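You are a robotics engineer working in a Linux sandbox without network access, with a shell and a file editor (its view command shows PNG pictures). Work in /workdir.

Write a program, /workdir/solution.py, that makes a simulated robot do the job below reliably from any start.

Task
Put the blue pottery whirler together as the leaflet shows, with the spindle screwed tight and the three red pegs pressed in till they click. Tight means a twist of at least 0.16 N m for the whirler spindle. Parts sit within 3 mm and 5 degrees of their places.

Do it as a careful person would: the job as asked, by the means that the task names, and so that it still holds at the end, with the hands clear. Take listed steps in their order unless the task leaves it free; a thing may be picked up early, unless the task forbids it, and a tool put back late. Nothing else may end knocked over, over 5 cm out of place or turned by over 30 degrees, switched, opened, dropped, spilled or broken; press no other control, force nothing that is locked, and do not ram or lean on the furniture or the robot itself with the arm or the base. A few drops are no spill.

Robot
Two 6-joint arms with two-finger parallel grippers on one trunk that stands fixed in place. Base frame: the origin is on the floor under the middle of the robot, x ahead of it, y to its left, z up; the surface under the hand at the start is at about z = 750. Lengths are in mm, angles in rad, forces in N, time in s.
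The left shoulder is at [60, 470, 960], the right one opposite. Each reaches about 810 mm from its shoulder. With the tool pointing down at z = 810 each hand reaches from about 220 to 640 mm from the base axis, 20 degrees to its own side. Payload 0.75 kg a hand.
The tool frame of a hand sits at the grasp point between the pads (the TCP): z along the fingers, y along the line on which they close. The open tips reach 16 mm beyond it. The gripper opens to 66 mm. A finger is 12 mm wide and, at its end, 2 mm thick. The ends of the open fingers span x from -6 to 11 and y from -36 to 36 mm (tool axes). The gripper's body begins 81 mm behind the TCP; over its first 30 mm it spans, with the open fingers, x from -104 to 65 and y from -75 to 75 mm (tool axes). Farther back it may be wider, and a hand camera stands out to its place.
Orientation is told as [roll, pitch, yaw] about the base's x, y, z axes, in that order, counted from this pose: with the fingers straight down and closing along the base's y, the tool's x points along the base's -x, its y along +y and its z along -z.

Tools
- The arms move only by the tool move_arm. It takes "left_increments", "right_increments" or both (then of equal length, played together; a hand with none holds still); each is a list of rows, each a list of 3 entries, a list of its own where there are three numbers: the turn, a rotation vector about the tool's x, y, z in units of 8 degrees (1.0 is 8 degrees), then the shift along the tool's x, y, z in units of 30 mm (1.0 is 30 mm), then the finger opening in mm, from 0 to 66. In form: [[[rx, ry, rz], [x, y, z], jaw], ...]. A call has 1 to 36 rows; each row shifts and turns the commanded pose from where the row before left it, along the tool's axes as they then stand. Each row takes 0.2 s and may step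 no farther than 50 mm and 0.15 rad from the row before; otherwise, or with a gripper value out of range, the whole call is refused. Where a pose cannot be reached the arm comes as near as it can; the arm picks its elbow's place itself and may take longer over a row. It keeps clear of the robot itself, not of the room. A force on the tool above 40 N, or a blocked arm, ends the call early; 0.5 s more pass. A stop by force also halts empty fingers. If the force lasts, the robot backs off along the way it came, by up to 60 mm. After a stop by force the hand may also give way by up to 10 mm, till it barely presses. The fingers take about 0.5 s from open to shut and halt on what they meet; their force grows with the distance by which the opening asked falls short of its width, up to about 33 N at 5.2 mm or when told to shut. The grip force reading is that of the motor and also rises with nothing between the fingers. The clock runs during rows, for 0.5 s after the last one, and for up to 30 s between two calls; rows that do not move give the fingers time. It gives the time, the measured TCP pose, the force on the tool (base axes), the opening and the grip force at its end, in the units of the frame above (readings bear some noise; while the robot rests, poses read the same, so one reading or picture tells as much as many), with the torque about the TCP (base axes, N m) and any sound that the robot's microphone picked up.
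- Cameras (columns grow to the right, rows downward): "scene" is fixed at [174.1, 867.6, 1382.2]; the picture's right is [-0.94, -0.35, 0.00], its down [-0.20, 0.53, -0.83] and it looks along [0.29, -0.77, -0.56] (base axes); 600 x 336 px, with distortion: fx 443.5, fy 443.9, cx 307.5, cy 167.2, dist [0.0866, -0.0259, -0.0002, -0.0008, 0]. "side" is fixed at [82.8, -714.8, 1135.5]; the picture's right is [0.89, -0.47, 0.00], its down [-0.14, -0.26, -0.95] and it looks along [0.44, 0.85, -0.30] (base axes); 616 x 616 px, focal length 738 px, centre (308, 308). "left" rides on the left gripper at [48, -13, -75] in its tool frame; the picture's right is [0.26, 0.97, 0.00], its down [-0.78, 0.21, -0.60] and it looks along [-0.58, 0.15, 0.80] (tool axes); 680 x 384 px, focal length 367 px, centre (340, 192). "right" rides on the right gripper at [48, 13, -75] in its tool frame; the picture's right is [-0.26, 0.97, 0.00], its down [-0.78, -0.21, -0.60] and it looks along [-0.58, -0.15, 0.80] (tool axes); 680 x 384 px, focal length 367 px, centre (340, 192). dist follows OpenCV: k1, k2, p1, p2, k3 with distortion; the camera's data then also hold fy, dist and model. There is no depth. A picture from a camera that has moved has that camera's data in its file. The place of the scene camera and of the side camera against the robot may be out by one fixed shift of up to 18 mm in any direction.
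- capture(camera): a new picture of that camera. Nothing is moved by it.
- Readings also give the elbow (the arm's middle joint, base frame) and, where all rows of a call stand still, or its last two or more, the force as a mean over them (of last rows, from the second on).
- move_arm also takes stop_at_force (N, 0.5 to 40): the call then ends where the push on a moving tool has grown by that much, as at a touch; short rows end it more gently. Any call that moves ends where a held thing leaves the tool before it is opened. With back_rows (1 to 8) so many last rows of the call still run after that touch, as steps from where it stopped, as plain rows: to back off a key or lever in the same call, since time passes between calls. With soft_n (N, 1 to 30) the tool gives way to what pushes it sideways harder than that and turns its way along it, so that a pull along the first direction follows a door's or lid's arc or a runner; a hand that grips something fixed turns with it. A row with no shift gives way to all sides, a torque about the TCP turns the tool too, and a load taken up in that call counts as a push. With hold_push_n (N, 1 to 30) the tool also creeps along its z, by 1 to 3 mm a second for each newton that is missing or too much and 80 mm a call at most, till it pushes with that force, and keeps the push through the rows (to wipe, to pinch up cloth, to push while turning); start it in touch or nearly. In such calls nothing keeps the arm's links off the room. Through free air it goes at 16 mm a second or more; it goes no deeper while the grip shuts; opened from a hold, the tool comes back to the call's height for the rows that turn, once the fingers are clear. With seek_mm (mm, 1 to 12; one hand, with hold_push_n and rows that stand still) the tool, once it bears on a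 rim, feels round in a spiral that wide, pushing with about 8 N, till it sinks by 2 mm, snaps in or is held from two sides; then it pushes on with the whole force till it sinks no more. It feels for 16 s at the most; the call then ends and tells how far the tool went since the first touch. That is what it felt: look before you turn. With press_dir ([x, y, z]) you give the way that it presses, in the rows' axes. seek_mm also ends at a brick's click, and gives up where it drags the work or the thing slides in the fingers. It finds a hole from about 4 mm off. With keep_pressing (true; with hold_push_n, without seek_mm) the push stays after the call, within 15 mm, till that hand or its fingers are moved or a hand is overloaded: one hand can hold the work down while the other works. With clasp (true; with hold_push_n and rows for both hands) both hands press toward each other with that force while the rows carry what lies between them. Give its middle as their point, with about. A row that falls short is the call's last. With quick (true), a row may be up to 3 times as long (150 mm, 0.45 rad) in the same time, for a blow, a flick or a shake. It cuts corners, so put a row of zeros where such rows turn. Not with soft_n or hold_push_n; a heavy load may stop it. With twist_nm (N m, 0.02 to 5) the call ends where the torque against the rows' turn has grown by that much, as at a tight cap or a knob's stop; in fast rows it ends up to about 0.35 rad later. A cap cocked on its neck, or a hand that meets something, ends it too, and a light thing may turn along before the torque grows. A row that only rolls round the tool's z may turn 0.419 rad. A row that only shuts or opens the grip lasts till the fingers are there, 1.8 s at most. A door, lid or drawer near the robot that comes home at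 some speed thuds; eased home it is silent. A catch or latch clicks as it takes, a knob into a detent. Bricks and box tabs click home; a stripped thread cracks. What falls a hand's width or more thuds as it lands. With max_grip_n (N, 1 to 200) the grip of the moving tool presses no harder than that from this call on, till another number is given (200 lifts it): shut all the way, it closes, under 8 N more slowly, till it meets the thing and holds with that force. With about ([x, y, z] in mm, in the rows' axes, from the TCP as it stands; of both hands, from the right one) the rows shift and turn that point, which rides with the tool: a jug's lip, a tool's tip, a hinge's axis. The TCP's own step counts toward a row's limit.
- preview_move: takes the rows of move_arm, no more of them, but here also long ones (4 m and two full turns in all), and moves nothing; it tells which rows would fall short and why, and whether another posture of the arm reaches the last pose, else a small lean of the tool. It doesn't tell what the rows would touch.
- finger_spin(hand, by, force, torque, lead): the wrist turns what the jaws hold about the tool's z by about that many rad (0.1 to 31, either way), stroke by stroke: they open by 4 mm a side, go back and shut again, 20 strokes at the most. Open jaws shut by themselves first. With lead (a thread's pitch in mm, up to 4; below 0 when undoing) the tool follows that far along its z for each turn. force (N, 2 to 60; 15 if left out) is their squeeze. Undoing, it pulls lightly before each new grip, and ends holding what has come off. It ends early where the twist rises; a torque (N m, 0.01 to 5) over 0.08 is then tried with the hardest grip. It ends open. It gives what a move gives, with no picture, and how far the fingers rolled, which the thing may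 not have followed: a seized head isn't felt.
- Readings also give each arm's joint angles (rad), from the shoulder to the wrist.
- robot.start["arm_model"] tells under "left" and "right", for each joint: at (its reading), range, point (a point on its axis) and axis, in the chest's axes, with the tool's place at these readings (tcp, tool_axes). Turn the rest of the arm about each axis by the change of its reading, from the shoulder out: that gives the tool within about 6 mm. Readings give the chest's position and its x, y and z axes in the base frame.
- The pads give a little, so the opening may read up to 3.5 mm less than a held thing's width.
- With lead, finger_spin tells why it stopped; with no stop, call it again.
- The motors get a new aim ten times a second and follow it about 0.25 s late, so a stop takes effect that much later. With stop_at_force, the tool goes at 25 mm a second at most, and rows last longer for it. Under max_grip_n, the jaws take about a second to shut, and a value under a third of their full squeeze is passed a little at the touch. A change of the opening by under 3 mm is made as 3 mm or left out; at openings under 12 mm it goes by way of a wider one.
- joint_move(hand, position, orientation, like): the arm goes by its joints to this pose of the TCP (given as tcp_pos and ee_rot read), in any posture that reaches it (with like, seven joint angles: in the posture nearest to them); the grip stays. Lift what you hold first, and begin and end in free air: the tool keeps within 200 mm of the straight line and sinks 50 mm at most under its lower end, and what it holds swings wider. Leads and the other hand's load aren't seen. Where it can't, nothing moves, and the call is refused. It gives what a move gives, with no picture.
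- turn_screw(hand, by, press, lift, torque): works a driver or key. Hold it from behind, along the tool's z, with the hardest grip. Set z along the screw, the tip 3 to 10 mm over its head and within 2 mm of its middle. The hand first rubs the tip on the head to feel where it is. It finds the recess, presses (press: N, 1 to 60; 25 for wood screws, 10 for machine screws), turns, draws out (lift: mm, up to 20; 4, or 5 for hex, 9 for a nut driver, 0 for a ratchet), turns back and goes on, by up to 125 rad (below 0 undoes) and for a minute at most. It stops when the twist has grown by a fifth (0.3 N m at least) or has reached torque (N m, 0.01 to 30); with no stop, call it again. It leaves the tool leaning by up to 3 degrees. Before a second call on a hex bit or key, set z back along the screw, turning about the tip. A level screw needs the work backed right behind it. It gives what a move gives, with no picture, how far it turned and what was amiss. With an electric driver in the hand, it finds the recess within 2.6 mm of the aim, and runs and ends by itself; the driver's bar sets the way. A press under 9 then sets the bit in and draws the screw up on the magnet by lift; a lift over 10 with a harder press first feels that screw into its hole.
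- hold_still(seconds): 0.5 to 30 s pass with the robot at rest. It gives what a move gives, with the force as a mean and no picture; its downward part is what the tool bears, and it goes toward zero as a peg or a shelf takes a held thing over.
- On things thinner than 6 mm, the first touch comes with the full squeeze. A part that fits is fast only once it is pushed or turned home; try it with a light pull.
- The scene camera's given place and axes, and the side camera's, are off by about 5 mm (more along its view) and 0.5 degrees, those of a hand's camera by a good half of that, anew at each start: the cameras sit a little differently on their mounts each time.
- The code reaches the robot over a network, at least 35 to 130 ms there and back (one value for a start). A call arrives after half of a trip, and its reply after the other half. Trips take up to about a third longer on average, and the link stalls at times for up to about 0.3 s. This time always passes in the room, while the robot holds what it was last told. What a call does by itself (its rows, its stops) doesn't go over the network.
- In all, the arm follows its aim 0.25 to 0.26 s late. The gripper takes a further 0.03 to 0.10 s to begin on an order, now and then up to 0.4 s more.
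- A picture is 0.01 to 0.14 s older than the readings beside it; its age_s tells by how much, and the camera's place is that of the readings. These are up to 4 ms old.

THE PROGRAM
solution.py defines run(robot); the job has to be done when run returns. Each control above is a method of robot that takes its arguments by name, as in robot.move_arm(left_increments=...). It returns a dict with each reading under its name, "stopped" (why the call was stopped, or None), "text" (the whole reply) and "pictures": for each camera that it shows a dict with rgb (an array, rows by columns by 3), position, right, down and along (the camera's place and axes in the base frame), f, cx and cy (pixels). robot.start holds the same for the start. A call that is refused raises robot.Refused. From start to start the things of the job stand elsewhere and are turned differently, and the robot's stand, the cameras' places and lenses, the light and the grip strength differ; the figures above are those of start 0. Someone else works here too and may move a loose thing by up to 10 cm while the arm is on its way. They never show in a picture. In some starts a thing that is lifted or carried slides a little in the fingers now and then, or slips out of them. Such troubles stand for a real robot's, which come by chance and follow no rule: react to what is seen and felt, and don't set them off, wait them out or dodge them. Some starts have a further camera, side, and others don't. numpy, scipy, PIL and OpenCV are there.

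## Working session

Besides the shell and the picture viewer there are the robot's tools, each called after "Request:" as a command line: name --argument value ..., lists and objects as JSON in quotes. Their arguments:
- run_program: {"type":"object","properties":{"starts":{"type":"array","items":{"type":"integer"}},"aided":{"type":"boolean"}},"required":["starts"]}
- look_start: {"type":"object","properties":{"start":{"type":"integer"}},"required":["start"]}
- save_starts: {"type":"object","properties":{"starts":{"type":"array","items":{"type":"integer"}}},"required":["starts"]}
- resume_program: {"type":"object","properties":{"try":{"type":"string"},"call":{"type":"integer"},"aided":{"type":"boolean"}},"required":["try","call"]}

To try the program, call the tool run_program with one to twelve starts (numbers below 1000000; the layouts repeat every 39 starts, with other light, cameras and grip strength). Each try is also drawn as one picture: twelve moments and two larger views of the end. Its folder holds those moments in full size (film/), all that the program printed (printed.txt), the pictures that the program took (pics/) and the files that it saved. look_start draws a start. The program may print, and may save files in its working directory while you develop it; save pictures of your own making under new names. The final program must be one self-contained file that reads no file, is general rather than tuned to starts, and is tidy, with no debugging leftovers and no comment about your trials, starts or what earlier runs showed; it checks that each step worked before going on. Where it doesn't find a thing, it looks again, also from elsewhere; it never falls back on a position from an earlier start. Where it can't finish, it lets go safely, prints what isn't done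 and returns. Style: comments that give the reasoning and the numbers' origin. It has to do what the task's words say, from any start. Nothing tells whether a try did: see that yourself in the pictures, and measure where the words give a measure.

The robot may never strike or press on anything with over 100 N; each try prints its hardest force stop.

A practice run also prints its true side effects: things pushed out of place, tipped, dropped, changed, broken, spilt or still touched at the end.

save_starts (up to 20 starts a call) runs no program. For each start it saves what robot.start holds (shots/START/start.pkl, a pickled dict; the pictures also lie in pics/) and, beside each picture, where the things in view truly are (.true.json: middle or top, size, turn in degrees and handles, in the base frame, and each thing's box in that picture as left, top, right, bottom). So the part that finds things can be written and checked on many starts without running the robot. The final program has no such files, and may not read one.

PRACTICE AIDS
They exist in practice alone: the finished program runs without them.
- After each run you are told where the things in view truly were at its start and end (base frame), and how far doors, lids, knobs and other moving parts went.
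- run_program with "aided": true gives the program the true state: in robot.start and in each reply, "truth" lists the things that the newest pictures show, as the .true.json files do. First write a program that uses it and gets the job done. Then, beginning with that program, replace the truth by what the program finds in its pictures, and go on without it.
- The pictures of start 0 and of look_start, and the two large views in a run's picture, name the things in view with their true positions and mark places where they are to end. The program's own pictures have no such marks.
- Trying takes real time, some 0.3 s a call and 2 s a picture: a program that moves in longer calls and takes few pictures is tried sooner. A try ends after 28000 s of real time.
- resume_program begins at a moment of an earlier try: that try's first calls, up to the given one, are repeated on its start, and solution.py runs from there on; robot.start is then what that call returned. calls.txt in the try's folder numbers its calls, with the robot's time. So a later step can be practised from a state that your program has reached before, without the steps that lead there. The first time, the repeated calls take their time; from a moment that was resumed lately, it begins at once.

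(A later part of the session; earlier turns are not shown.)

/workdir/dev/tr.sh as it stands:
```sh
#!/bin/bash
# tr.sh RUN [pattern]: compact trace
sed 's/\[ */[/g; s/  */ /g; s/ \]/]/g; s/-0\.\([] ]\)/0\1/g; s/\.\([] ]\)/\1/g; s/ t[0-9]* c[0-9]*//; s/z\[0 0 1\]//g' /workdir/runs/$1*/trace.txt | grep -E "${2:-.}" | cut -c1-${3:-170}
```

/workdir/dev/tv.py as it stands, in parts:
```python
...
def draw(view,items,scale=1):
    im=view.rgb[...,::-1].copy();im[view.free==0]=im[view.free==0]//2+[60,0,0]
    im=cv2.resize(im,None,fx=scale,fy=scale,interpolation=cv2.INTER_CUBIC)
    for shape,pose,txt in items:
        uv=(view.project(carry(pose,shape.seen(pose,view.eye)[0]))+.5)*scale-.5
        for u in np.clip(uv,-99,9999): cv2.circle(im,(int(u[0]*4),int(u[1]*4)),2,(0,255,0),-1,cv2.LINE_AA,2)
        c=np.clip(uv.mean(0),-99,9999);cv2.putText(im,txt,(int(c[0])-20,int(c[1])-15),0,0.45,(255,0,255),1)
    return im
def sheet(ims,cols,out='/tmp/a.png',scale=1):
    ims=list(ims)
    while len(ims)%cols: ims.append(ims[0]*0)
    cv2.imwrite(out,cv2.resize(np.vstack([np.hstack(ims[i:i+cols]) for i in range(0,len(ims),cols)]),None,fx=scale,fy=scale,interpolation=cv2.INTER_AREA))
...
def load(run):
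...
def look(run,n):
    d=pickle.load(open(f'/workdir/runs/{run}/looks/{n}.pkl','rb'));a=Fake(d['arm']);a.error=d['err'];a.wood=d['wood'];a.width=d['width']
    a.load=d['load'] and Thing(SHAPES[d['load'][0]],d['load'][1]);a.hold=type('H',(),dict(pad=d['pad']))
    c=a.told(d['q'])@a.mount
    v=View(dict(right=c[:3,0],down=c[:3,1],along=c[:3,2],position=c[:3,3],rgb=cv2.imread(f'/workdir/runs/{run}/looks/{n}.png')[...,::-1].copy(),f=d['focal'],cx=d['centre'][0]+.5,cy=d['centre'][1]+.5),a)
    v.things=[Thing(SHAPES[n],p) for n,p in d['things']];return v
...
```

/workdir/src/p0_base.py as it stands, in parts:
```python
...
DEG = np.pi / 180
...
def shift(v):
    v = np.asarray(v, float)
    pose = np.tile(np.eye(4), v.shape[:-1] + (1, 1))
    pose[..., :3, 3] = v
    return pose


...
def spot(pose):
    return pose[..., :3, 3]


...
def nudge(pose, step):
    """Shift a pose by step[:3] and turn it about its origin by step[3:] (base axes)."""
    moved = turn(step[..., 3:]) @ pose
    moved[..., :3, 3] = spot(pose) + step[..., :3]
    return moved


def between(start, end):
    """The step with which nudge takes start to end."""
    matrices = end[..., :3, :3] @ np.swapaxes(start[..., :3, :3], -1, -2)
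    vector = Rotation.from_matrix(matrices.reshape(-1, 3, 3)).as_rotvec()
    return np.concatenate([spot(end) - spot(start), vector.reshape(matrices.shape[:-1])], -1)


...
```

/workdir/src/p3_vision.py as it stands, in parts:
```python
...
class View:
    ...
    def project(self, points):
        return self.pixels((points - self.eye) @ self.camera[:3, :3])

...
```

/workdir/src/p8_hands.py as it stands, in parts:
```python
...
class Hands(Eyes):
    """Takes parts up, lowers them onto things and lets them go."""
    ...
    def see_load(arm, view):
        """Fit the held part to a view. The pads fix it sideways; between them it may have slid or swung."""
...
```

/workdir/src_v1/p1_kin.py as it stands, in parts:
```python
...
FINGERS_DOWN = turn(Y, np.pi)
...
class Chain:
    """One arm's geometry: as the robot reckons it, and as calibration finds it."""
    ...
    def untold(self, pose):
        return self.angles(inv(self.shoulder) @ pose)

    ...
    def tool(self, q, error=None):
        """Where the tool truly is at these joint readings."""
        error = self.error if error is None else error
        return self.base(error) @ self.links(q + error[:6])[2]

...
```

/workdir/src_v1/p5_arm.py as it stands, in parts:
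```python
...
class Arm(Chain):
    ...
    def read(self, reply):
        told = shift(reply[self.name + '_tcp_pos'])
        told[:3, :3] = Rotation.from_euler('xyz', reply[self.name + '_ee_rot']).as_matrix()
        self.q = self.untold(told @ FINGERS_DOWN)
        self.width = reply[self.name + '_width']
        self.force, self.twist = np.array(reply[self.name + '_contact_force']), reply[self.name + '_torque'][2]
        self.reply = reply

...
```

Request:
run_program --starts '[0,7]'

```text
start 0: the program ran to its end; ended at 1014 s after 519 calls; force stops 0; side effects: none; picture: runs/020_start0/film.png
truly, at the start (base frame, mm): bearing washer middle [360.0, -115.0, 779.0], turned 90.0 degrees; ball ring middle [435.0, -115.0, 780.0], turned 90.0 degrees; bearing washer middle [510.0, -115.0, 779.0], turned 90.0 degrees; spoked whirler head middle [488.0, 314.0, 770.0], turned -133.0 degrees; whirler spindle middle [315.0, -166.0, 763.0], turned 85.0 degrees; centring peg middle [334.0, 22.0, 758.0], turned -149.0 degrees; centring peg middle [316.0, 171.0, 758.0], turned -140.0 degrees; centring peg middle [641.0, -187.0, 758.0], turned 162.0 degrees; whirler parts board middle [450.0, -85.0, 765.0], turned -90.0 degrees; cast whirler foot middle [460.0, 115.0, 771.0], turned -90.0 degrees
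truly, at the end (base frame, mm): bearing washer middle [461.0, 116.0, 826.0], turned 111.0 degrees; ball ring middle [461.0, 116.0, 819.0], turned 0.0 degrees; bearing washer middle [461.0, 116.0, 811.0], turned 165.0 degrees; spoked whirler head middle [462.0, 116.0, 850.0], turned -147.0 degrees; whirler spindle middle [461.0, 115.0, 821.0], turned 84.0 degrees; centring peg middle [357.0, 317.0, 758.0], turned 121.0 degrees; centring peg middle [316.0, 171.0, 758.0], turned -140.0 degrees; centring peg middle [492.0, 68.0, 881.0], turned -161.0 degrees; cast whirler foot middle [461.0, 115.0, 771.0], turned -90.0 degrees; whirler parts board middle [449.0, -82.0, 765.0], turned -91.0 degrees; leaflet middle [756.0, 176.0, 883.0], turned -84.0 degrees
Trouble: stopped in row 4 (left hand): the held thing left the tool; the commanded pose is now the measured one
Trouble: stopped in row 11 (right hand): the held thing left the tool; the commanded pose is now the measured one
FAILED Lost('the peg is nowhere to be seen') run:2054 assemble:1989 attempt:1967 recover:1959 find_again:1935 look_for:1271

start 7: the program ran to its end; ended at 597 s after 323 calls; force stops 0; side effects: bw race is still touched; picture: runs/020_start7/film.png
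truly, at the start (base frame, mm): bearing washer middle [337.0, -121.0, 779.0], turned 82.0 degrees; ball ring middle [411.0, -131.0, 780.0], turned 82.0 degrees; bearing washer middle [486.0, -141.0, 779.0], turned 82.0 degrees; spoked whirler head middle [460.0, 312.0, 770.0], turned -83.0 degrees; whirler spindle middle [369.0, 10.0, 763.0], turned -86.0 degrees; centring peg middle [333.0, 69.0, 758.0], turned 86.0 degrees; centring peg middle [574.0, 95.0, 758.0], turned 145.0 degrees; centring peg middle [560.0, 37.0, 758.0], turned -50.0 degrees; whirler parts board middle [430.0, -103.0, 765.0], turned -98.0 degrees; cast whirler foot middle [460.0, 115.0, 771.0], turned -90.0 degrees
truly, at the end (base frame, mm): bearing washer middle [459.0, 115.0, 811.0], turned 103.0 degrees; ball ring middle [459.0, 116.0, 819.0], turned 16.0 degrees; bearing washer middle [456.0, 110.0, 898.0], turned 44.0 degrees; spoked whirler head middle [460.0, 312.0, 770.0], turned -83.0 degrees; whirler spindle middle [458.0, 116.0, 821.0], turned 76.0 degrees; centring peg middle [333.0, 69.0, 758.0], turned 86.0 degrees; centring peg middle [340.0, 184.0, 758.0], turned -31.0 degrees; centring peg middle [316.0, 228.0, 758.0], turned -61.0 degrees; cast whirler foot middle [458.0, 116.0, 771.0], turned -90.0 degrees; whirler parts board middle [429.0, -101.0, 765.0], turned -98.0 degrees; leaflet middle [763.0, 47.0, 883.0], turned -94.0 degrees
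Trouble: the washer does not go into its place
Trouble: no way to put the washer down
Trouble: no way to put the washer down
Trouble: no way to put the washer down
Trouble: no way to put the washer down
Trouble: no way to put the washer down
Trouble: no way to put the washer down
Trouble: no way to put the washer down
Trouble: no way to put the washer down
FAILED Lost('the trouble does not end') run:2054 assemble:1986 attempt:1974
```

```bash
cd /workdir && dev/tr.sh 020_start0 | grep -vE 'calib|search|hover|near|released' | sed -n '1,400p' | awk 'NR>2' | cut -c1-150 | grep -vE '^#[0-9]+ (lower|tighten|TEXT)' | head -150
```

```text
#84 things <foot [461.25 110 750] > <leaflet [662.12 158.38 755.39] z[0.5 0.05 0.87]> <head [491.33 309.34 750] > <peg [334.15 18.27 758] z[0.86 0.5 0
#84 step <<run_path>.Job object at 0x7f90fbcba270>
#84 plan <spindle [311.98 -169.64 763.3] z[0.99 -0.09 -0.14]> 3.72 right H(w16 jaw32 h4 tilt60 c0.0) P[0 0 0] None
#84 plan <peg [334.15 18.27 758] z[0.86 0.5 0]> 4.68 left H(w16 jaw30 h5 tilt90 c0.0) P[0 0 0] P[362.12 314.38 758]z[0.87 0.5 0]
#86 before <peg [334.15 18.27 758] z[0.86 0.5 0]> [peg [334.57 19.02 757.77] z[0.87 0.5 0.01] m0.82 v1.00 t0.96]
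#91 at [-0.7 0.15 -0.66] [-3.2 4.8 0.6]
#92 gripped 14.20 [-0.98 0.3 -1.37] [-3.8 7.7 0.5]
#93 lifted 14.20 [-0.7 -1 -4.1] [0.29 7.63 -4.67 -1.29 4.6 -3.48]
#101 plan <peg [362.07 313.8 758] z[0.87 0.5 0]> 2.13 left H(w16 jaw30 h5 tilt-46 c0.0) P[0 0 0] None
#101 plan <peg [317.09 167.67 758] z[0.77 0.64 0]> 4.06 left H(w16 jaw44 h5 tilt-46 c1.8) P[0 0 0] None
#101 plan <peg [637.72 -194.05 758] z[0.94 -0.35 0]> 6.58 right H(w42 jaw54 h0 tilt29 c0.5) P[0 0 0] P[302.12 14.38 758]z[0.5 -0.87 0]
#104 before <peg [637.72 -194.05 758] z[0.94 -0.35 0]> [peg [638.93 -194.02 756.27] z[0.94 -0.33 0.08] m0.94 v1.00 t0.96]
#110 at [-0.51 -0.07 -0.53] [1.2 0 1.7]
#111 gripped 41.20 [0.98 -0.22 -0.18] [3.6 0.9 1.8]
#112 lifted 41.20 [1.2 0.4 -5.1] [-2.33 5.22 -3.35 -0.68 4.86 6.09]
#121 plan <peg [303.3 14.82 758] z[0.5 -0.87 0]> 2.23 right H(w16 jaw30 h5 tilt-50 c0.0) P[0 0 0] None
#121 plan <spindle [311.98 -169.64 763.3] z[0.99 -0.09 -0.14]> 3.70 right H(w35 jaw47 h-20 tilt-55 c1.0) P[0 0 0] None
#123 before <spindle [311.98 -169.64 763.3] z[0.99 -0.09 -0.14]> [spindle [312.17 -170.44 761.41] z[0.99 -0.1 -0.13] m0.85 v0.79 t0.61]
#131 at [-0.43 -0.58 -0.69] [1.5 1.6 -0.7]
#132 gripped 33.70 [-0.21 -0.37 -0.71] [5.3 3.9 0.8]
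#133 lifted 33.70 [1.8 2.4 -7] [1.15 3.06 -3.49 -2.27 -0.29 1.83]
#135 whirler <foot [461.25 110 750] > [foot [460.64 109.39 749.41]  m0.96 v0.51 t0.96]
#135 load <spindle [19.34 0 0.17] z[0.82 0 -0.57]> P[19.11 -0.01 0.6]z[0.83 -0.01 -0.56] [spindle [508.53 6.27 860.62] z[0.25 -0.49 0.84] m0.94 v0.63 
#138 load <spindle [19.11 -0.01 0.6] z[0.83 -0.01 -0.56]> P[18.63 0.01 0.89]z[0.83 0 -0.56] [spindle [460.62 110.3 841.62]  m0.89 v0.63 t0.50]
#153 inserted 2.00 0.22
#159 whirler <foot [460.64 109.39 749.41] > [foot [462.91 111.63 750.19] z[0.01 0 1] m0.94 v0.60 t0.96]
#159 spindle [spindle [461.88 112.4 828.09] z[0.01 -0.01 1] m0.85 v1.00 t0.38]
#169 stroke [-0.32 0.52 -0.17] 14.90 0.16 [0 1.2 -1.7] False
#172 spindle [spindle [462.43 112 825.95] z[0 0.01 1] m0.87 v0.95 t0.88]
#179 stroke [0.15 0.13 -0.26] 14.90 0.17 [-2.6 2.3 0.2] False
#182 spindle [spindle [462.63 111.66 825.21] z[-0.01 0.01 1] m0.89 v0.95 t0.87]
#194 stroke [0.47 0.1 0.1] 15.20 0.15 [0.5 -0.8 1.6] False
#197 spindle [spindle [462.78 111.67 823.37] z[-0.01 0.01 1] m0.90 v0.93 t0.86]
#209 stroke [-0.26 0.41 -1.22] 15.20 0.12 [-4.7 3.9 0.4] False
#212 spindle [spindle [462.42 111.99 822.11] z[-0.01 0.02 1] m0.88 v0.92 t0.87]
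#224 stroke [-0.62 0.94 -0.37] 14.90 0.10 [-5.6 6.3 -0.3] False
#227 spindle [spindle [462.47 112.34 820.63] z[-0.01 0.02 1] m0.81 v0.87 t0.89]
#239 stroke [0.33 0.09 0.1] 14.90 -0.16 [3.7 -2.2 1.3] True
#242 spindle [spindle [462.57 112.1 819.32] z[0 0.01 1] m0.76 v0.89 t0.88]
#246 hex 29.40
#254 whirler <foot [462.91 111.63 750.19] > [foot [462.18 111.23 750.15]  m0.97 v0.46 t0.97]
#254 spindle [spindle [462.31 111.34 819.84] z[0 0.01 1] m0.85 v1.00 t0.92]
#254 home -0.30
#254 step <<run_path>.Job object at 0x7f90fbcba270>
#254 plan <washer [507.38 -120.26 776] > 1.92 right H(w38 jaw52 h4 tilt40 c0.0) P[0 0 0] None
#257 before <washer [507.38 -120.26 776] > [washer [506.86 -119.78 775.54]  m0.82 v1.00 t0.98]
#263 at [0.16 -0.36 0.55] [-4.5 -3.7 0.1]
#264 gripped 36.60 [-0.25 -0.61 0.09] [-0.5 -0.7 -0.6]
#265 lifted 36.60 [0.1 0.5 -5.4] [-3.54 12.51 -2.49 4.1 2.5 -6.92]
#267 whirler <foot [462.18 111.23 750.15] > [foot [462.05 111.38 749.87] z[0.01 0 1] m0.89 v0.47 t0.93]
#267 load <washer [4.75 0 14.64] z[-0.64 0 -0.77]> P[4.4 0.25 15.04]z[-0.64 0 -0.77] [washer [356.04 139.38 875.95] z[0.25 -0.11 0.96] m0.90 v0.76 t0.
#271 load <washer [4.4 0.25 15.04] z[-0.64 0 -0.77]> P[4.42 0.26 15.04]z[-0.64 0 -0.76] [washer [460.82 109.79 867.05] z[0 0.01 1] m0.94 v0.76 t0.97]
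#286 inserted 49.00 35.89
#290 left -0.02
#294 on shaft 58.00 [washer [462.18 111.27 807.29] z[-0.01 -0.01 1] m0.82 v1.00 t0.79]
#294 plan <ball ring [432.64 -119.64 776] > 1.65 left H(w38 jaw52 h4 tilt-32 c0.0) P[0 0 0] None
#297 before <ball ring [432.64 -119.64 776] > [ball ring [432.92 -119.38 775.8]  m0.88 v1.00 t0.98]
#305 at [-0.2 1.06 -1] [-2.8 4.1 2.3]
#306 gripped 36.00 [-0.94 2.17 -0.65] [6.3 -10.3 3.8]
#307 lifted 36.00 [0.7 -2 -5.2] [-1.32 12.43 -26.15 -7.69 21.37 8.44]
#311 whirler <foot [462.05 111.38 749.87] > [foot [462.6 111.98 749.61]  m0.88 v0.35 t0.98]
#311 load <ball ring [-1.77 0 14.26] z[0.53 0 -0.85]> P[-1.04 -0.19 15.2]z[0.53 -0.01 -0.85] [ball ring [582.52 92.15 900.4] z[0.28 0.4 0.87] m0.94 v0
#314 load <ball ring [-1.04 -0.19 15.2] z[0.53 -0.01 -0.85]> P[-2.14 -0.18 16.86]z[0.49 0 -0.87] [ball ring [463.07 111.46 866.11] z[0.02 0.04 1] m0.9
#328 inserted 42.00 31.68
#331 left -0.15
#335 on shaft 65.00 [ball ring [462.4 112.18 815.03] z[-0.02 0.01 1] m0.68 v1.00 t0.98]
#335 plan <washer [358.04 -119.6 776] > 0.93 left H(w38 jaw52 h4 tilt24 c0.0) P[0 0 0] None
#337 before <washer [358.04 -119.6 776] > [washer [357.73 -117.71 776.11]  m0.75 v1.00 t0.98]
#351 at [-0.66 0.01 0.27] [-6.8 10.7 0.7]
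#352 gripped 36.60 [-0.78 0.27 0.06] [-4.7 9.9 1.7]
#353 trouble stopped in row 4 (left hand): the held thing left the tool; the commanded pose is now the measured one attempt:1968 slip_on:1737 fetch:16
#361 plan <washer [358.96 -116.13 776] > 0.88 left H(w38 jaw52 h4 tilt24 c0.0) P[0 0 0] None
#363 before <washer [358.96 -116.13 776] > [washer [357.68 -115.51 776.16]  m0.76 v1.00 t0.98]
#371 at [-0.2 0.84 0.17] [4.4 -6.5 -1.2]
#372 gripped 36.60 [-0.48 0.81 0.27] [1.5 -4.1 -0.7]
#373 lifted 36.60 [0.8 -1.4 -4.6] [-1.64 -0.2 1.56 -0.47 0.07 -3.9]
#375 whirler <foot [462.6 111.98 749.61] > [foot [463.09 111.85 750.04]  m0.87 v0.29 t0.95]
#375 load <washer [4.76 0 14.56] z[-0.41 0 -0.91]> P[5.04 -0.24 14.32]z[-0.41 -0.01 -0.91] [washer [342.99 94.27 841.58] z[0.46 0.34 0.82] m0.95 v0.83
#378 load <washer [5.04 -0.24 14.32] z[-0.41 -0.01 -0.91]> P[5.06 -0.27 14.23]z[-0.41 -0.01 -0.91] [washer [462.43 110.21 869.85]  m0.95 v0.83 t0.97]
#390 inserted 34.00 20.61
#392 left -0.06
#396 on shaft 73.00 [washer [462.65 112.04 822.11] z[-0.1 0.07 0.99] m0.60 v1.00 t0.88]
#396 plan <head [491.33 309.34 750] > 0.00 left H(w42 jaw54 h40 tilt0 c0.0) P[0 0 0] None
#398 before <head [491.33 309.34 750] > [head [491.82 309.18 749.23]  m0.78 v0.60 t0.93]
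#403 at [-0.35 -0.44 -0.21] [1.3 0.1 2.6]
#404 gripped 41.20 [-0.23 -0.35 0.08] [3.1 -1.1 5.3]
#405 lifted 41.20 [0.8 -1 -8.9] [-3.18 4.9 8.91 18.31 -8.7 -15.01]
#407 whirler <foot [463.09 111.85 750.04] > [foot [462.6 111.5 750.03]  m0.88 v0.29 t0.91]
#407 load <head [2.92 0 48.41] z[0 0 -1]> P[2.9 -0.18 48.3]z[0 0 -1] [head [357.08 180.8 862.26] z[0.24 -0.43 0.87] m0.74 v0.33 t0.97]
#410 load <head [2.9 -0.18 48.3] z[0 0 -1]> P[2.87 -0.16 48.28]z[0 0 -1] [head [464.08 112.17 870.57] z[0 -0.01 1] m0.77 v0.34 t0.97]
#417 inserted 27.00 16.71
#419 left -0.42
#423 on shaft 80.00 [head [462.19 112.14 829.03]  m0.80 v0.57 t0.90]
#423 step <<run_path>.Job object at 0x7f90fbcba270>
#423 plan <peg [303.3 14.82 758] z[0.5 -0.87 0]> 2.21 right H(w16 jaw30 h5 tilt-50 c0.0) P[0 0 0] None
#426 before <peg [303.3 14.82 758] z[0.5 -0.87 0]> [peg [299.62 12.79 756.59] z[0.48 -0.88 0.01] m0.87 v1.00 t0.96]
#431 at [-0.56 -0.08 -0.14] [1.1 0.6 -0.7]
#432 gripped 14.50 [-0.35 0.08 -0.16] [0.4 -0.6 -0.1]
#433 lifted 14.50 [0 -0.6 -5.2] [-2.68 9.28 5.09 -6.15 -3.52 0.71]
#435 whirler <head [462.6 111.5 830.03] > [head [462.64 111.57 828.94] z[-0.01 -0.01 1] m0.80 v0.56 t0.86]
#435 load <peg [-1.31 0 16.29] z[0.77 0 -0.64]> P[-1.98 0.16 16.08]z[0.76 0.01 -0.65] [peg [453.45 50.84 910.39] z[0.29 -0.19 0.94] m0.89 v0.50 t0.96]
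#438 load <peg [-1.98 0.16 16.08] z[0.76 0.01 -0.65]> P[-4.41 -0.31 20.49]z[0.8 -0.01 -0.6] [peg [507.22 76.34 897.68] z[0.06 0.05 1] m0.73 v0.65 t0.9
#458 press 4 [0.89 -0.96 -2.01] [0.26 -0.71] [-0.1 -2.3 6.5] 14.50
#459 press 8 [0.78 -2.05 -3.59] [1.79 -2.07] [0.6 -1.8 11.8] 14.50
#460 press 12 [-0.68 -3.72 -6.85] [4.11 -3.8] [2 3.7 14.5] 14.50
#461 press 16 [-1.11 -5.31 -7.11] [6.43 -5.88] [4.7 5.5 19] 14.50
#462 press 20 [-2.87 -7.51 -7.01] [9.46 -8.52] [2.5 -0.5 23.2] 14.50
#463 press 24 [-5.1 -9.24 -7.05] [12.29 -10.68] [3.2 2.4 28.8] 14.50
#464 press 28 [-14.01 -11.47 -13.16] [16.15 -12.19] [3.7 4.1 28.6] 14.90
#465 trouble stopped in row 11 (right hand): the held thing left the tool; the commanded pose is now the measured one attempt:1968 press_in:1913 line:
#519 step <<run_path>.Job object at 0x7f90fbcba270>
```

View /workdir/runs/020_start0/film.png

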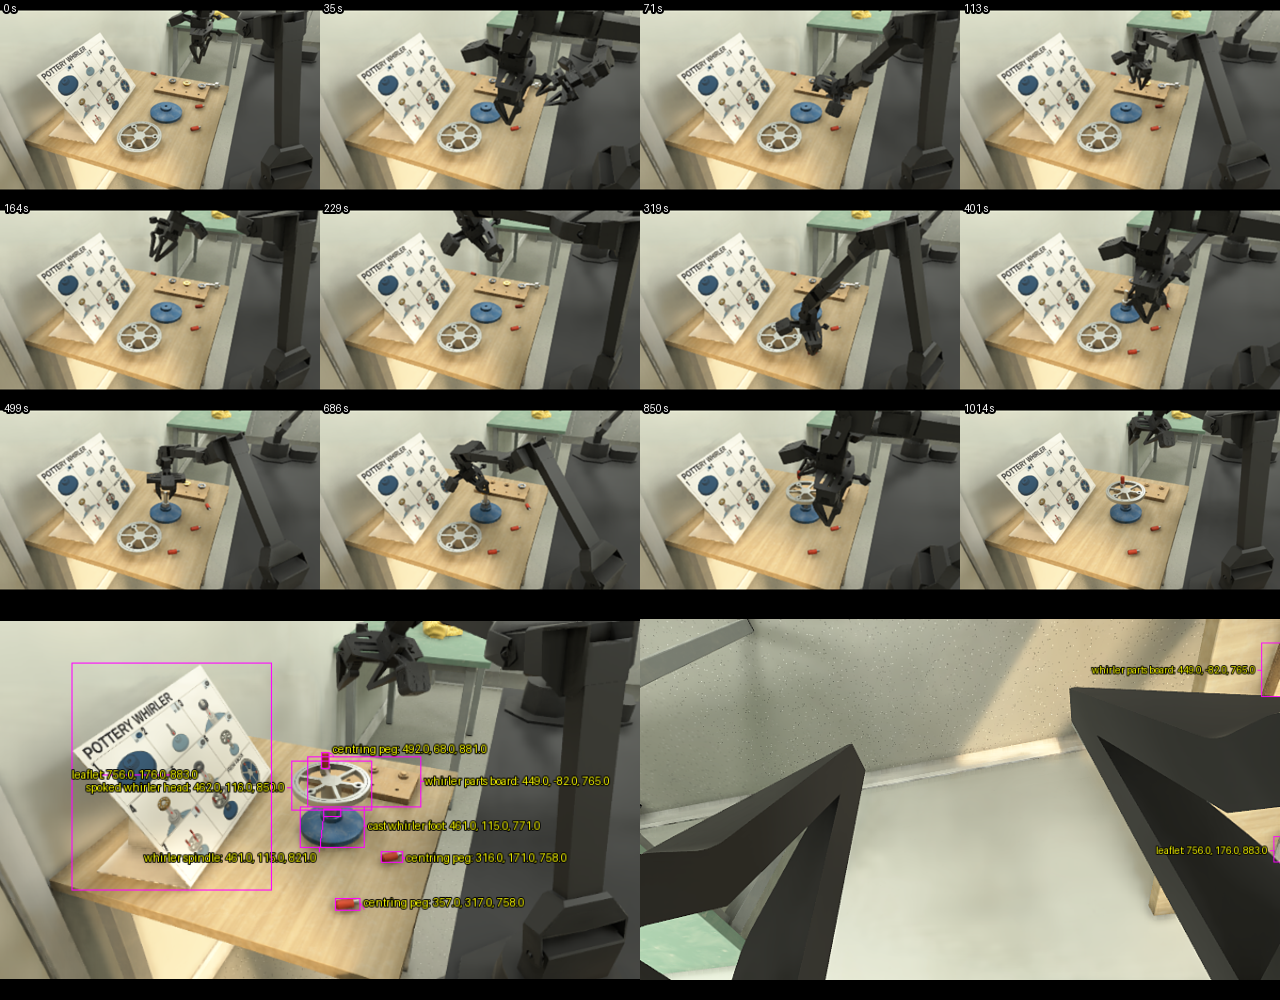

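```bash
cd /workdir && dev/tr.sh 020_start0 'TEXT' 220 | grep -v 'joints allow' | head; dev/tr.sh 020_start0 '^#4(39|[4-6][0-9]) (lower|hover|TEXT)' | head -30; dev/tr.sh 020_start0 'tighten'; python3 - <<'E'
import pickle
L=pickle.load(open('/workdir/runs/020_start0/log.pkl','rb'))
keys=set()
for x in L: keys|=set(x[3])
print([k for k in keys if not k.startswith(('left_','right_'))])
import collections
c=collections.Counter(l.split(':')[0] for x in L for l in x[3]['text'].split('\n'))
print({k:v for k,v in c.items() if v<400})
E
```

```text
#239 TEXT ['stopped in row 28 (left hand): the torque grew by the amount asked; the commanded pose is now the measured one'] []
#247 TEXT ['stopped in row 5 (left hand): the torque grew by the amount asked; the commanded pose is now the measured one'] []
#353 TEXT ['stopped in row 4 (left hand): the held thing left the tool; the commanded pose is now the measured one'] []
#460 TEXT ['heard: snap'] ['heard']
#465 TEXT ['stopped in row 11 (right hand): the held thing left the tool; the commanded pose is now the measured one'] []
#448 hover 14.80 [0.24 -1.02 -0.53]
#449 lower [3.73 -2.34 13.48] [-5.4 -10.6 1.4] 14.50 right
#450 lower [3.03 -1.92 9.98] [0.3 0.8 3.3] 14.50 right
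#451 lower [2.58 -2.2 7.04] [1.2 0.9 3.1] 14.50 right
#452 lower [2.99 -1.82 6.85] [1.6 0.5 4.3] 14.50 right
#453 lower [3.49 -1.32 6.23] [-2.7 -5 4.4] 14.50 right
#454 lower [4.17 -2.26 4.03] [1.8 1.8 4.8] 14.50 right
#455 lower [0.38 0.7 4.03] [-3.1 -5.2 2.6] 14.50 right
#456 lower [0.31 1.05 3.86] [-3 -6.3 4] 14.50 right
#457 lower [0.93 1.03 3.48] [-1.1 -0.9 4.5] 14.50 right
#460 TEXT ['heard: snap'] ['heard']
#465 TEXT ['stopped in row 11 (right hand): the held thing left the tool; the commanded pose is now the measured one'] []
#248 tighten 2.16 -20.42 0.09
#249 tighten 2.15 -32.64 0.58
["left joints allow a turn about the tool's z of", 'stopped in row 5 (left hand)', 'stopped in row 4 (left hand)', 'stopped', "right joints allow a turn about the tool's z of", 'clock', 'chest axes', 'stopped in row 28 (left hand)', 'heard', 'text', 'stopped in row 11 (right hand)', 'chest position']
{"left joints allow a turn about the tool's z of": 270, "right joints allow a turn about the tool's z of": 157, 'left_mean force': 38, 'right_mean force': 38, 'stopped in row 28 (left hand)': 1, 'stopped in row 5 (left hand)': 1, 'stopped in row 4 (left hand)': 1, 'heard': 1, 'stopped in row 11 (right hand)': 1}
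```

```bash
cd /workdir && dev/tr.sh 020_start7 '^#(2[6-9][0-9]|3[0-9][0-9]) ' 190 | head -70
```

```text
#260 lower [0.36 0.61 30.23] [-3.4 -4.6 4.8] 37.00 right
#261 lower [1.02 1.24 29.1] [1 1.2 7.4] 37.00 right
#262 lower [0.94 1.23 29] [-4.7 -7.4 4.6] 37.00 right
#263 lower [0.81 1.13 28.88] [-1.8 -3.3 6.8] 37.00 right
#264 lower [0.9 1.23 28.88] [-7.9 -11.5 7.2] 37.00 right
#264 inserted 34.00 28.88
#267 whirler <foot [465.42 117.74 750.38] > [foot [465.53 118.77 750.23]  m0.93 v0.49 t0.98]
#267 load <washer [5.88 0.3 14.49] z[-0.64 0.03 -0.77]> P[4.32 0.26 17.94]z[-0.86 0.02 -0.51] [washer [422.14 -17.74 840.52] z[-0.17 0.95 0.26] m0.49 v0.65 t0.50]
#268 hover 46.00 [1.03 -0.2 -4.76]
#269 load <washer [4.32 0.26 17.94] z[-0.86 0.02 -0.51]> P[3.51 0.1 20.54]z[-0.87 0.01 -0.5] [washer [467.11 121 873.55] z[0.02 0 1] m0.77 v0.73 t0.96]
#279 hover 38.00 [0.12 3.1 2.75]
#280 lower [0.37 0.51 34.94] [-3.6 -7.8 2.6] 37.00 right
#281 lower [0.46 1 33.41] [-3.1 -7.7 2.8] 37.00 right
#282 lower [0.65 1.13 33.43] [-4.5 -10.3 4] 37.00 right
#283 lower [0.8 1.27 32.97] [1.9 6.4 3.5] 37.00 right
#284 lower [0.61 1.35 32.59] [-4.7 -9.8 6.1] 37.00 right
#284 inserted 34.00 32.59
#287 whirler <foot [465.53 118.77 750.23] > [foot [464.75 118.18 750.3]  m0.89 v0.41 t0.68]
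#287 load <washer [3.51 0.1 20.54] z[-0.87 0.01 -0.5]> P[3.89 -0.08 21.59]z[-0.86 0 -0.52] [washer [405.72 149.79 833.47] z[0.31 -0.26 0.92] m0.66 v0.75 t0.88]
#289 hover 46.00 [0.63 -0.49 -0.02]
#290 load <washer [3.89 -0.08 21.59] z[-0.86 0 -0.52]> P[3.2 -0.3 24.91]z[-0.86 -0.01 -0.5] [washer [465.05 122.74 868.48] z[0.01 0.03 1] m0.68 v0.80 t0.98]
#300 hover 38.00 [0.01 -0.02 0.18]
#301 lower [-0.55 0.19 34.94] [0.8 0.6 2.5] 37.00 right
#302 lower [-0.46 1.6 34.77] [-7.5 -7.9 3.4] 37.00 right
#303 lower [0.08 0.68 30.95] [2.4 1.2 3.7] 37.00 right
#304 lower [0.2 0.78 31.07] [-7.7 -9.3 5.4] 37.00 right
#305 lower [0.73 1.51 31.31] [0.2 -0.5 4.6] 37.00 right
#306 lower [0.82 1.73 31.31] [1.4 0.7 4.9] 37.00 right
#306 inserted 34.00 31.31
#307 trouble the washer does not go into its place attempt:1968 slip_on:1739 insert:1681
#309 trouble no way to put the washer down attempt:1967 recover:1957 lay_down:1547 best_put:1511
#311 trouble no way to put the washer down attempt:1967 recover:1957 lay_down:1547 best_put:1511
#313 trouble no way to put the washer down attempt:1967 recover:1957 lay_down:1547 best_put:1511
#315 trouble no way to put the washer down attempt:1967 recover:1957 lay_down:1547 best_put:1511
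#317 trouble no way to put the washer down attempt:1967 recover:1957 lay_down:1547 best_put:1511
#319 trouble no way to put the washer down attempt:1967 recover:1957 lay_down:1547 best_put:1511
#321 trouble no way to put the washer down attempt:1967 recover:1957 lay_down:1547 best_put:1511
#323 trouble no way to put the washer down attempt:1967 recover:1957 lay_down:1547 best_put:1511
#323 step <<run_path>.Job object at 0x7f34f3f9e270>
```

```bash
cd /workdir && dev/tr.sh 020_start7 '^#(2[3-5][0-9]) ' 190 | tail -22; cat > /tmp/t2.py <<'E'
exec(open('/workdir/dev/tv.py').read())
import os
run=sys.argv[1];ns=[int(x) for x in sys.argv[2].split(',')];ims=[]
for n in ns:
    v=look(run,n);e=Hands.__new__(Hands)
    try: Hands.see_load(v.arm,v)
    except Trouble: pass
    p=v.tool@v.arm.load.pose
    a=draw(v,[(v.arm.load.shape,p,'')],2);b=cv2.resize(v.rgb[...,::-1],None,fx=2,fy=2,interpolation=cv2.INTER_CUBIC)
    c=(v.project(spot(p))*2).astype(int);x0=int(np.clip(c[0]-200,0,960));y0=int(np.clip(c[1]-170,0,768-340))
    ims.append(np.vstack([b[y0:y0+340,x0:x0+400],a[y0:y0+340,x0:x0+400]]))
sheet(ims,len(ims),scale=.8)
E
cp /tmp/t2.py dev/ld.py; ls runs/020_start7/looks | grep png | sort -n | tail -8 | tr '\n' ' '
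```

```text
#230 lower [0.01 0.76 31.52] [-9.3 6.3 0.6] 37.00 left
#230 inserted 42.00 31.52
#231 lower [-0.11 0.54 18.62] [1.9 -1.5 2.1] 37.00 left
#232 lower [-0.29 0.46 4.57] [-4.5 4.2 2.1] 37.00 left
#233 lower [1.2 0.64 0] [5 -1.3 5.4] 37.00 left
#233 left -0.00
#234 released [-0.37 0.46 -3.35]
#237 on shaft 65.00 [ball ring [464.99 118.68 814.24] z[0.1 0.04 0.99] m0.66 v1.00 t0.88]
#237 plan <washer [493.74 -138.19 776] > 1.91 right H(w38 jaw52 h4 tilt40 c0.0) P[0 0 0] None
#240 before <washer [493.74 -138.19 776] > [washer [492.51 -138.56 775.25]  m0.81 v1.00 t0.98]
#243 near [0.43 0.39 0.14]
#246 at [-0.68 -0.6 -0.5] [-1.1 -0.5 0.4]
#247 gripped 37.00 [-0.8 -1.01 -0.7] [-3.1 -1.9 1.9]
#248 lifted 37.00 [2.2 0.5 -5.2] [-0.68 14.78 -11.42 0.45 6.09 -0.13]
#250 whirler <foot [464.82 118.85 750.38] > [foot [465.42 117.74 750.38] z[0.01 0 1] m0.98 v0.57 t0.98]
#250 load <washer [5.75 0 14.83] z[-0.64 0 -0.77]> P[5.67 0.27 14.71]z[-0.64 0.03 -0.77] [washer [352.61 177.58 930.49] z[0.2 -0.4 0.89] m0.91 v0.77 t0.97]
#252 hover 46.00 [-0.09 0.01 -1.82]
#253 load <washer [5.67 0.27 14.71] z[-0.64 0.03 -0.77]> P[5.88 0.3 14.49]z[-0.64 0.03 -0.77] [washer [465.69 118.38 870.35] z[-0.01 0.01 1] m0.91 v0.77 t0.97]
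#256 hover 38.00 [0 0.32 -0.21]
#257 lower [-0.14 1.64 33.74] [-6.8 -7.4 1.2] 37.00 right
#258 lower [0.39 1.35 31.68] [1.3 2.8 6.2] 37.00 right
#259 lower [0.52 0.82 30.78] [-3.3 -5.6 4.9] 37.00 right
237.png 240.png 250.png 253.png 267.png 269.png 287.png 290.png 
```

```bash
cd /workdir && OMP_NUM_THREADS=1 python3 dev/ld.py 020_start7 253,267,269,290
```

```text
(no output)
```

View /tmp/a.png

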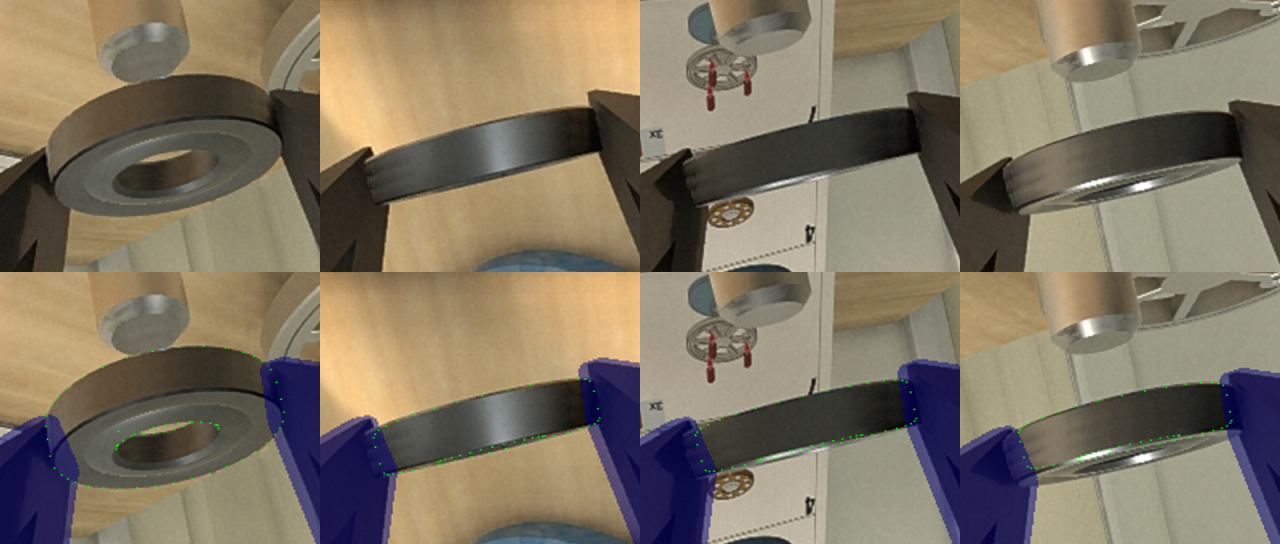

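```bash
cd /workdir && grep -E ' (step|things) ' runs/020_start*/trace.txt | cut -c1-60; cat > dev/stiff2.py <<'E'
exec(open('/workdir/dev/tv.py').read())
def hist(run):
    L=pickle.load(open(f'/workdir/runs/{run}/log.pkl','rb'));H={'left':[],'right':[]};cmd={}
    def told(r,n):
        t=shift(r[n+'_tcp_pos']);t[:3,:3]=Rotation.from_euler('xyz',r[n+'_ee_rot']).as_matrix();return t@FINGERS_DOWN
    s=pickle.load(open(f'/workdir/shots/{int(run.split("start")[1])%39}/start.pkl','rb'))
    for n in H: cmd[n]=told(s,n)
    for k,name,a,r in L:
        for n in H:
            if n+'_increments' in a:
                for rot,sh,j in a[n+'_increments']: cmd[n]=cmd[n]@nudge(np.eye(4),np.r_[np.array(sh)*30,np.array(rot)*8*DEG])
                if r['stopped']: cmd[n]=told(r,n)
                c=Chain(n);q=c.untold(told(r,n));J=between(c.told(q),c.told(q+1e-4*np.eye(6)))/1e-4
                H[n].append((k,c.untold(cmd[n]),q,J@np.r_[r[n+'_contact_force'],np.array(r[n+'_torque'])*1000],len(a[n+'_increments'])))
    return H
if __name__=='__main__':
  for run in sys.argv[1:]:
    for n,h in hist(run).items():
        k,aim,q,tau,rows=map(np.array,zip(*h));e=(aim-q)*1000
        de,dt=np.diff(e,axis=0),np.diff(tau,axis=0);ok=(np.abs(np.diff(q,axis=0)).max(1)<.1)
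        print(run,n,'K',-(dt[ok]*de[ok]).sum(0)/(de[ok]**2).sum(0),'Kinv',-(dt[ok]**2).sum(0)/(dt[ok]*de[ok]).sum(0))
        if n=='right' and run=='020_start0':
            for i in np.flatnonzero((k>=456)&(k<=464)): print(k[i],e[i],tau[i]/1000)
E
OMP_NUM_THREADS=1 python3 dev/stiff2.py 020_start0 020_start7
```

```text
runs/020_start0/trace.txt:#84 t280 c96 things <foot [461.25 
runs/020_start0/trace.txt:#84 t280 c96 step <<run_path>.Job 
runs/020_start0/trace.txt:#254 t587 c123 step <<run_path>.Jo
runs/020_start0/trace.txt:#423 t818 c141 step <<run_path>.Jo
runs/020_start0/trace.txt:#519 t1014 c164 step <<run_path>.J
runs/020_start7/trace.txt:#42 t128 c41 things <foot [467.49 
runs/020_start7/trace.txt:#42 t128 c41 step <<run_path>.Job 
runs/020_start7/trace.txt:#172 t406 c71 step <<run_path>.Job
runs/020_start7/trace.txt:#323 t597 c83 step <<run_path>.Job
020_start0 left K [ 57.1   26.19 155.25  -2.67  56.97  10.69] Kinv [ 639.79 1322.7   521.82 -762.44  967.77   20.18]
020_start0 right K [ 30.66 136.96 160.19   7.02  26.19   4.32] Kinv [3195.06  270.45  262.18  221.92 1225.89   22.06]
456 [ 1.23  6.89 -9.34 13.23  0.88 -0.93] [-0.94 -2.46 -0.31 -0.25  0.53 -0.08]
457 [ 1.56  7.68 -4.82  4.97 -3.68  1.44] [ 0.17 -2.93 -1.54 -0.3  -0.12 -0.08]
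458 [ 3.78  8.53  4.89 22.66  3.5  -4.75] [-0.78 -4.61 -2.59 -0.56 -0.36 -0.06]
459 [ 5.52 23.54 19.77 21.85  9.08 -2.1 ] [-1.   -8.4  -5.11 -0.97 -0.9  -0.06]
460 [ 5.92 34.68 26.24 28.93 15.56 -1.5 ] [  0.51 -10.52  -7.37  -1.14  -2.01  -0.08]
461 [ 8.43 48.01 37.48 41.4  26.31  3.65] [  0.1  -13.96 -10.12  -1.84  -3.04  -0.4 ]
462 [11.16 64.11 39.53 35.05 41.48  9.4 ] [ -1.36 -16.63 -10.74  -1.97  -2.84  -0.32]
463 [ 7.63 68.22 60.76 45.95 38.15  5.14] [ -0.45 -20.55 -13.68  -2.19  -4.12  -0.4 ]
464 [ 2.96 78.71 58.17 35.97 43.97 10.25] [  0.05 -20.34 -13.81  -1.99  -4.54  -0.44]
020_start7 left K [ 44.99  39.16 202.37   0.    20.4   10.28] Kinv [   1167.09     658.37     383.64 1021880.25    3537.44      20.91]
020_start7 right K [ 88.71 134.24 157.74   3.48  -6.83   4.39] Kinv [ 3280.65   258.57   300.82   503.48 -6492.13    14.44]
```

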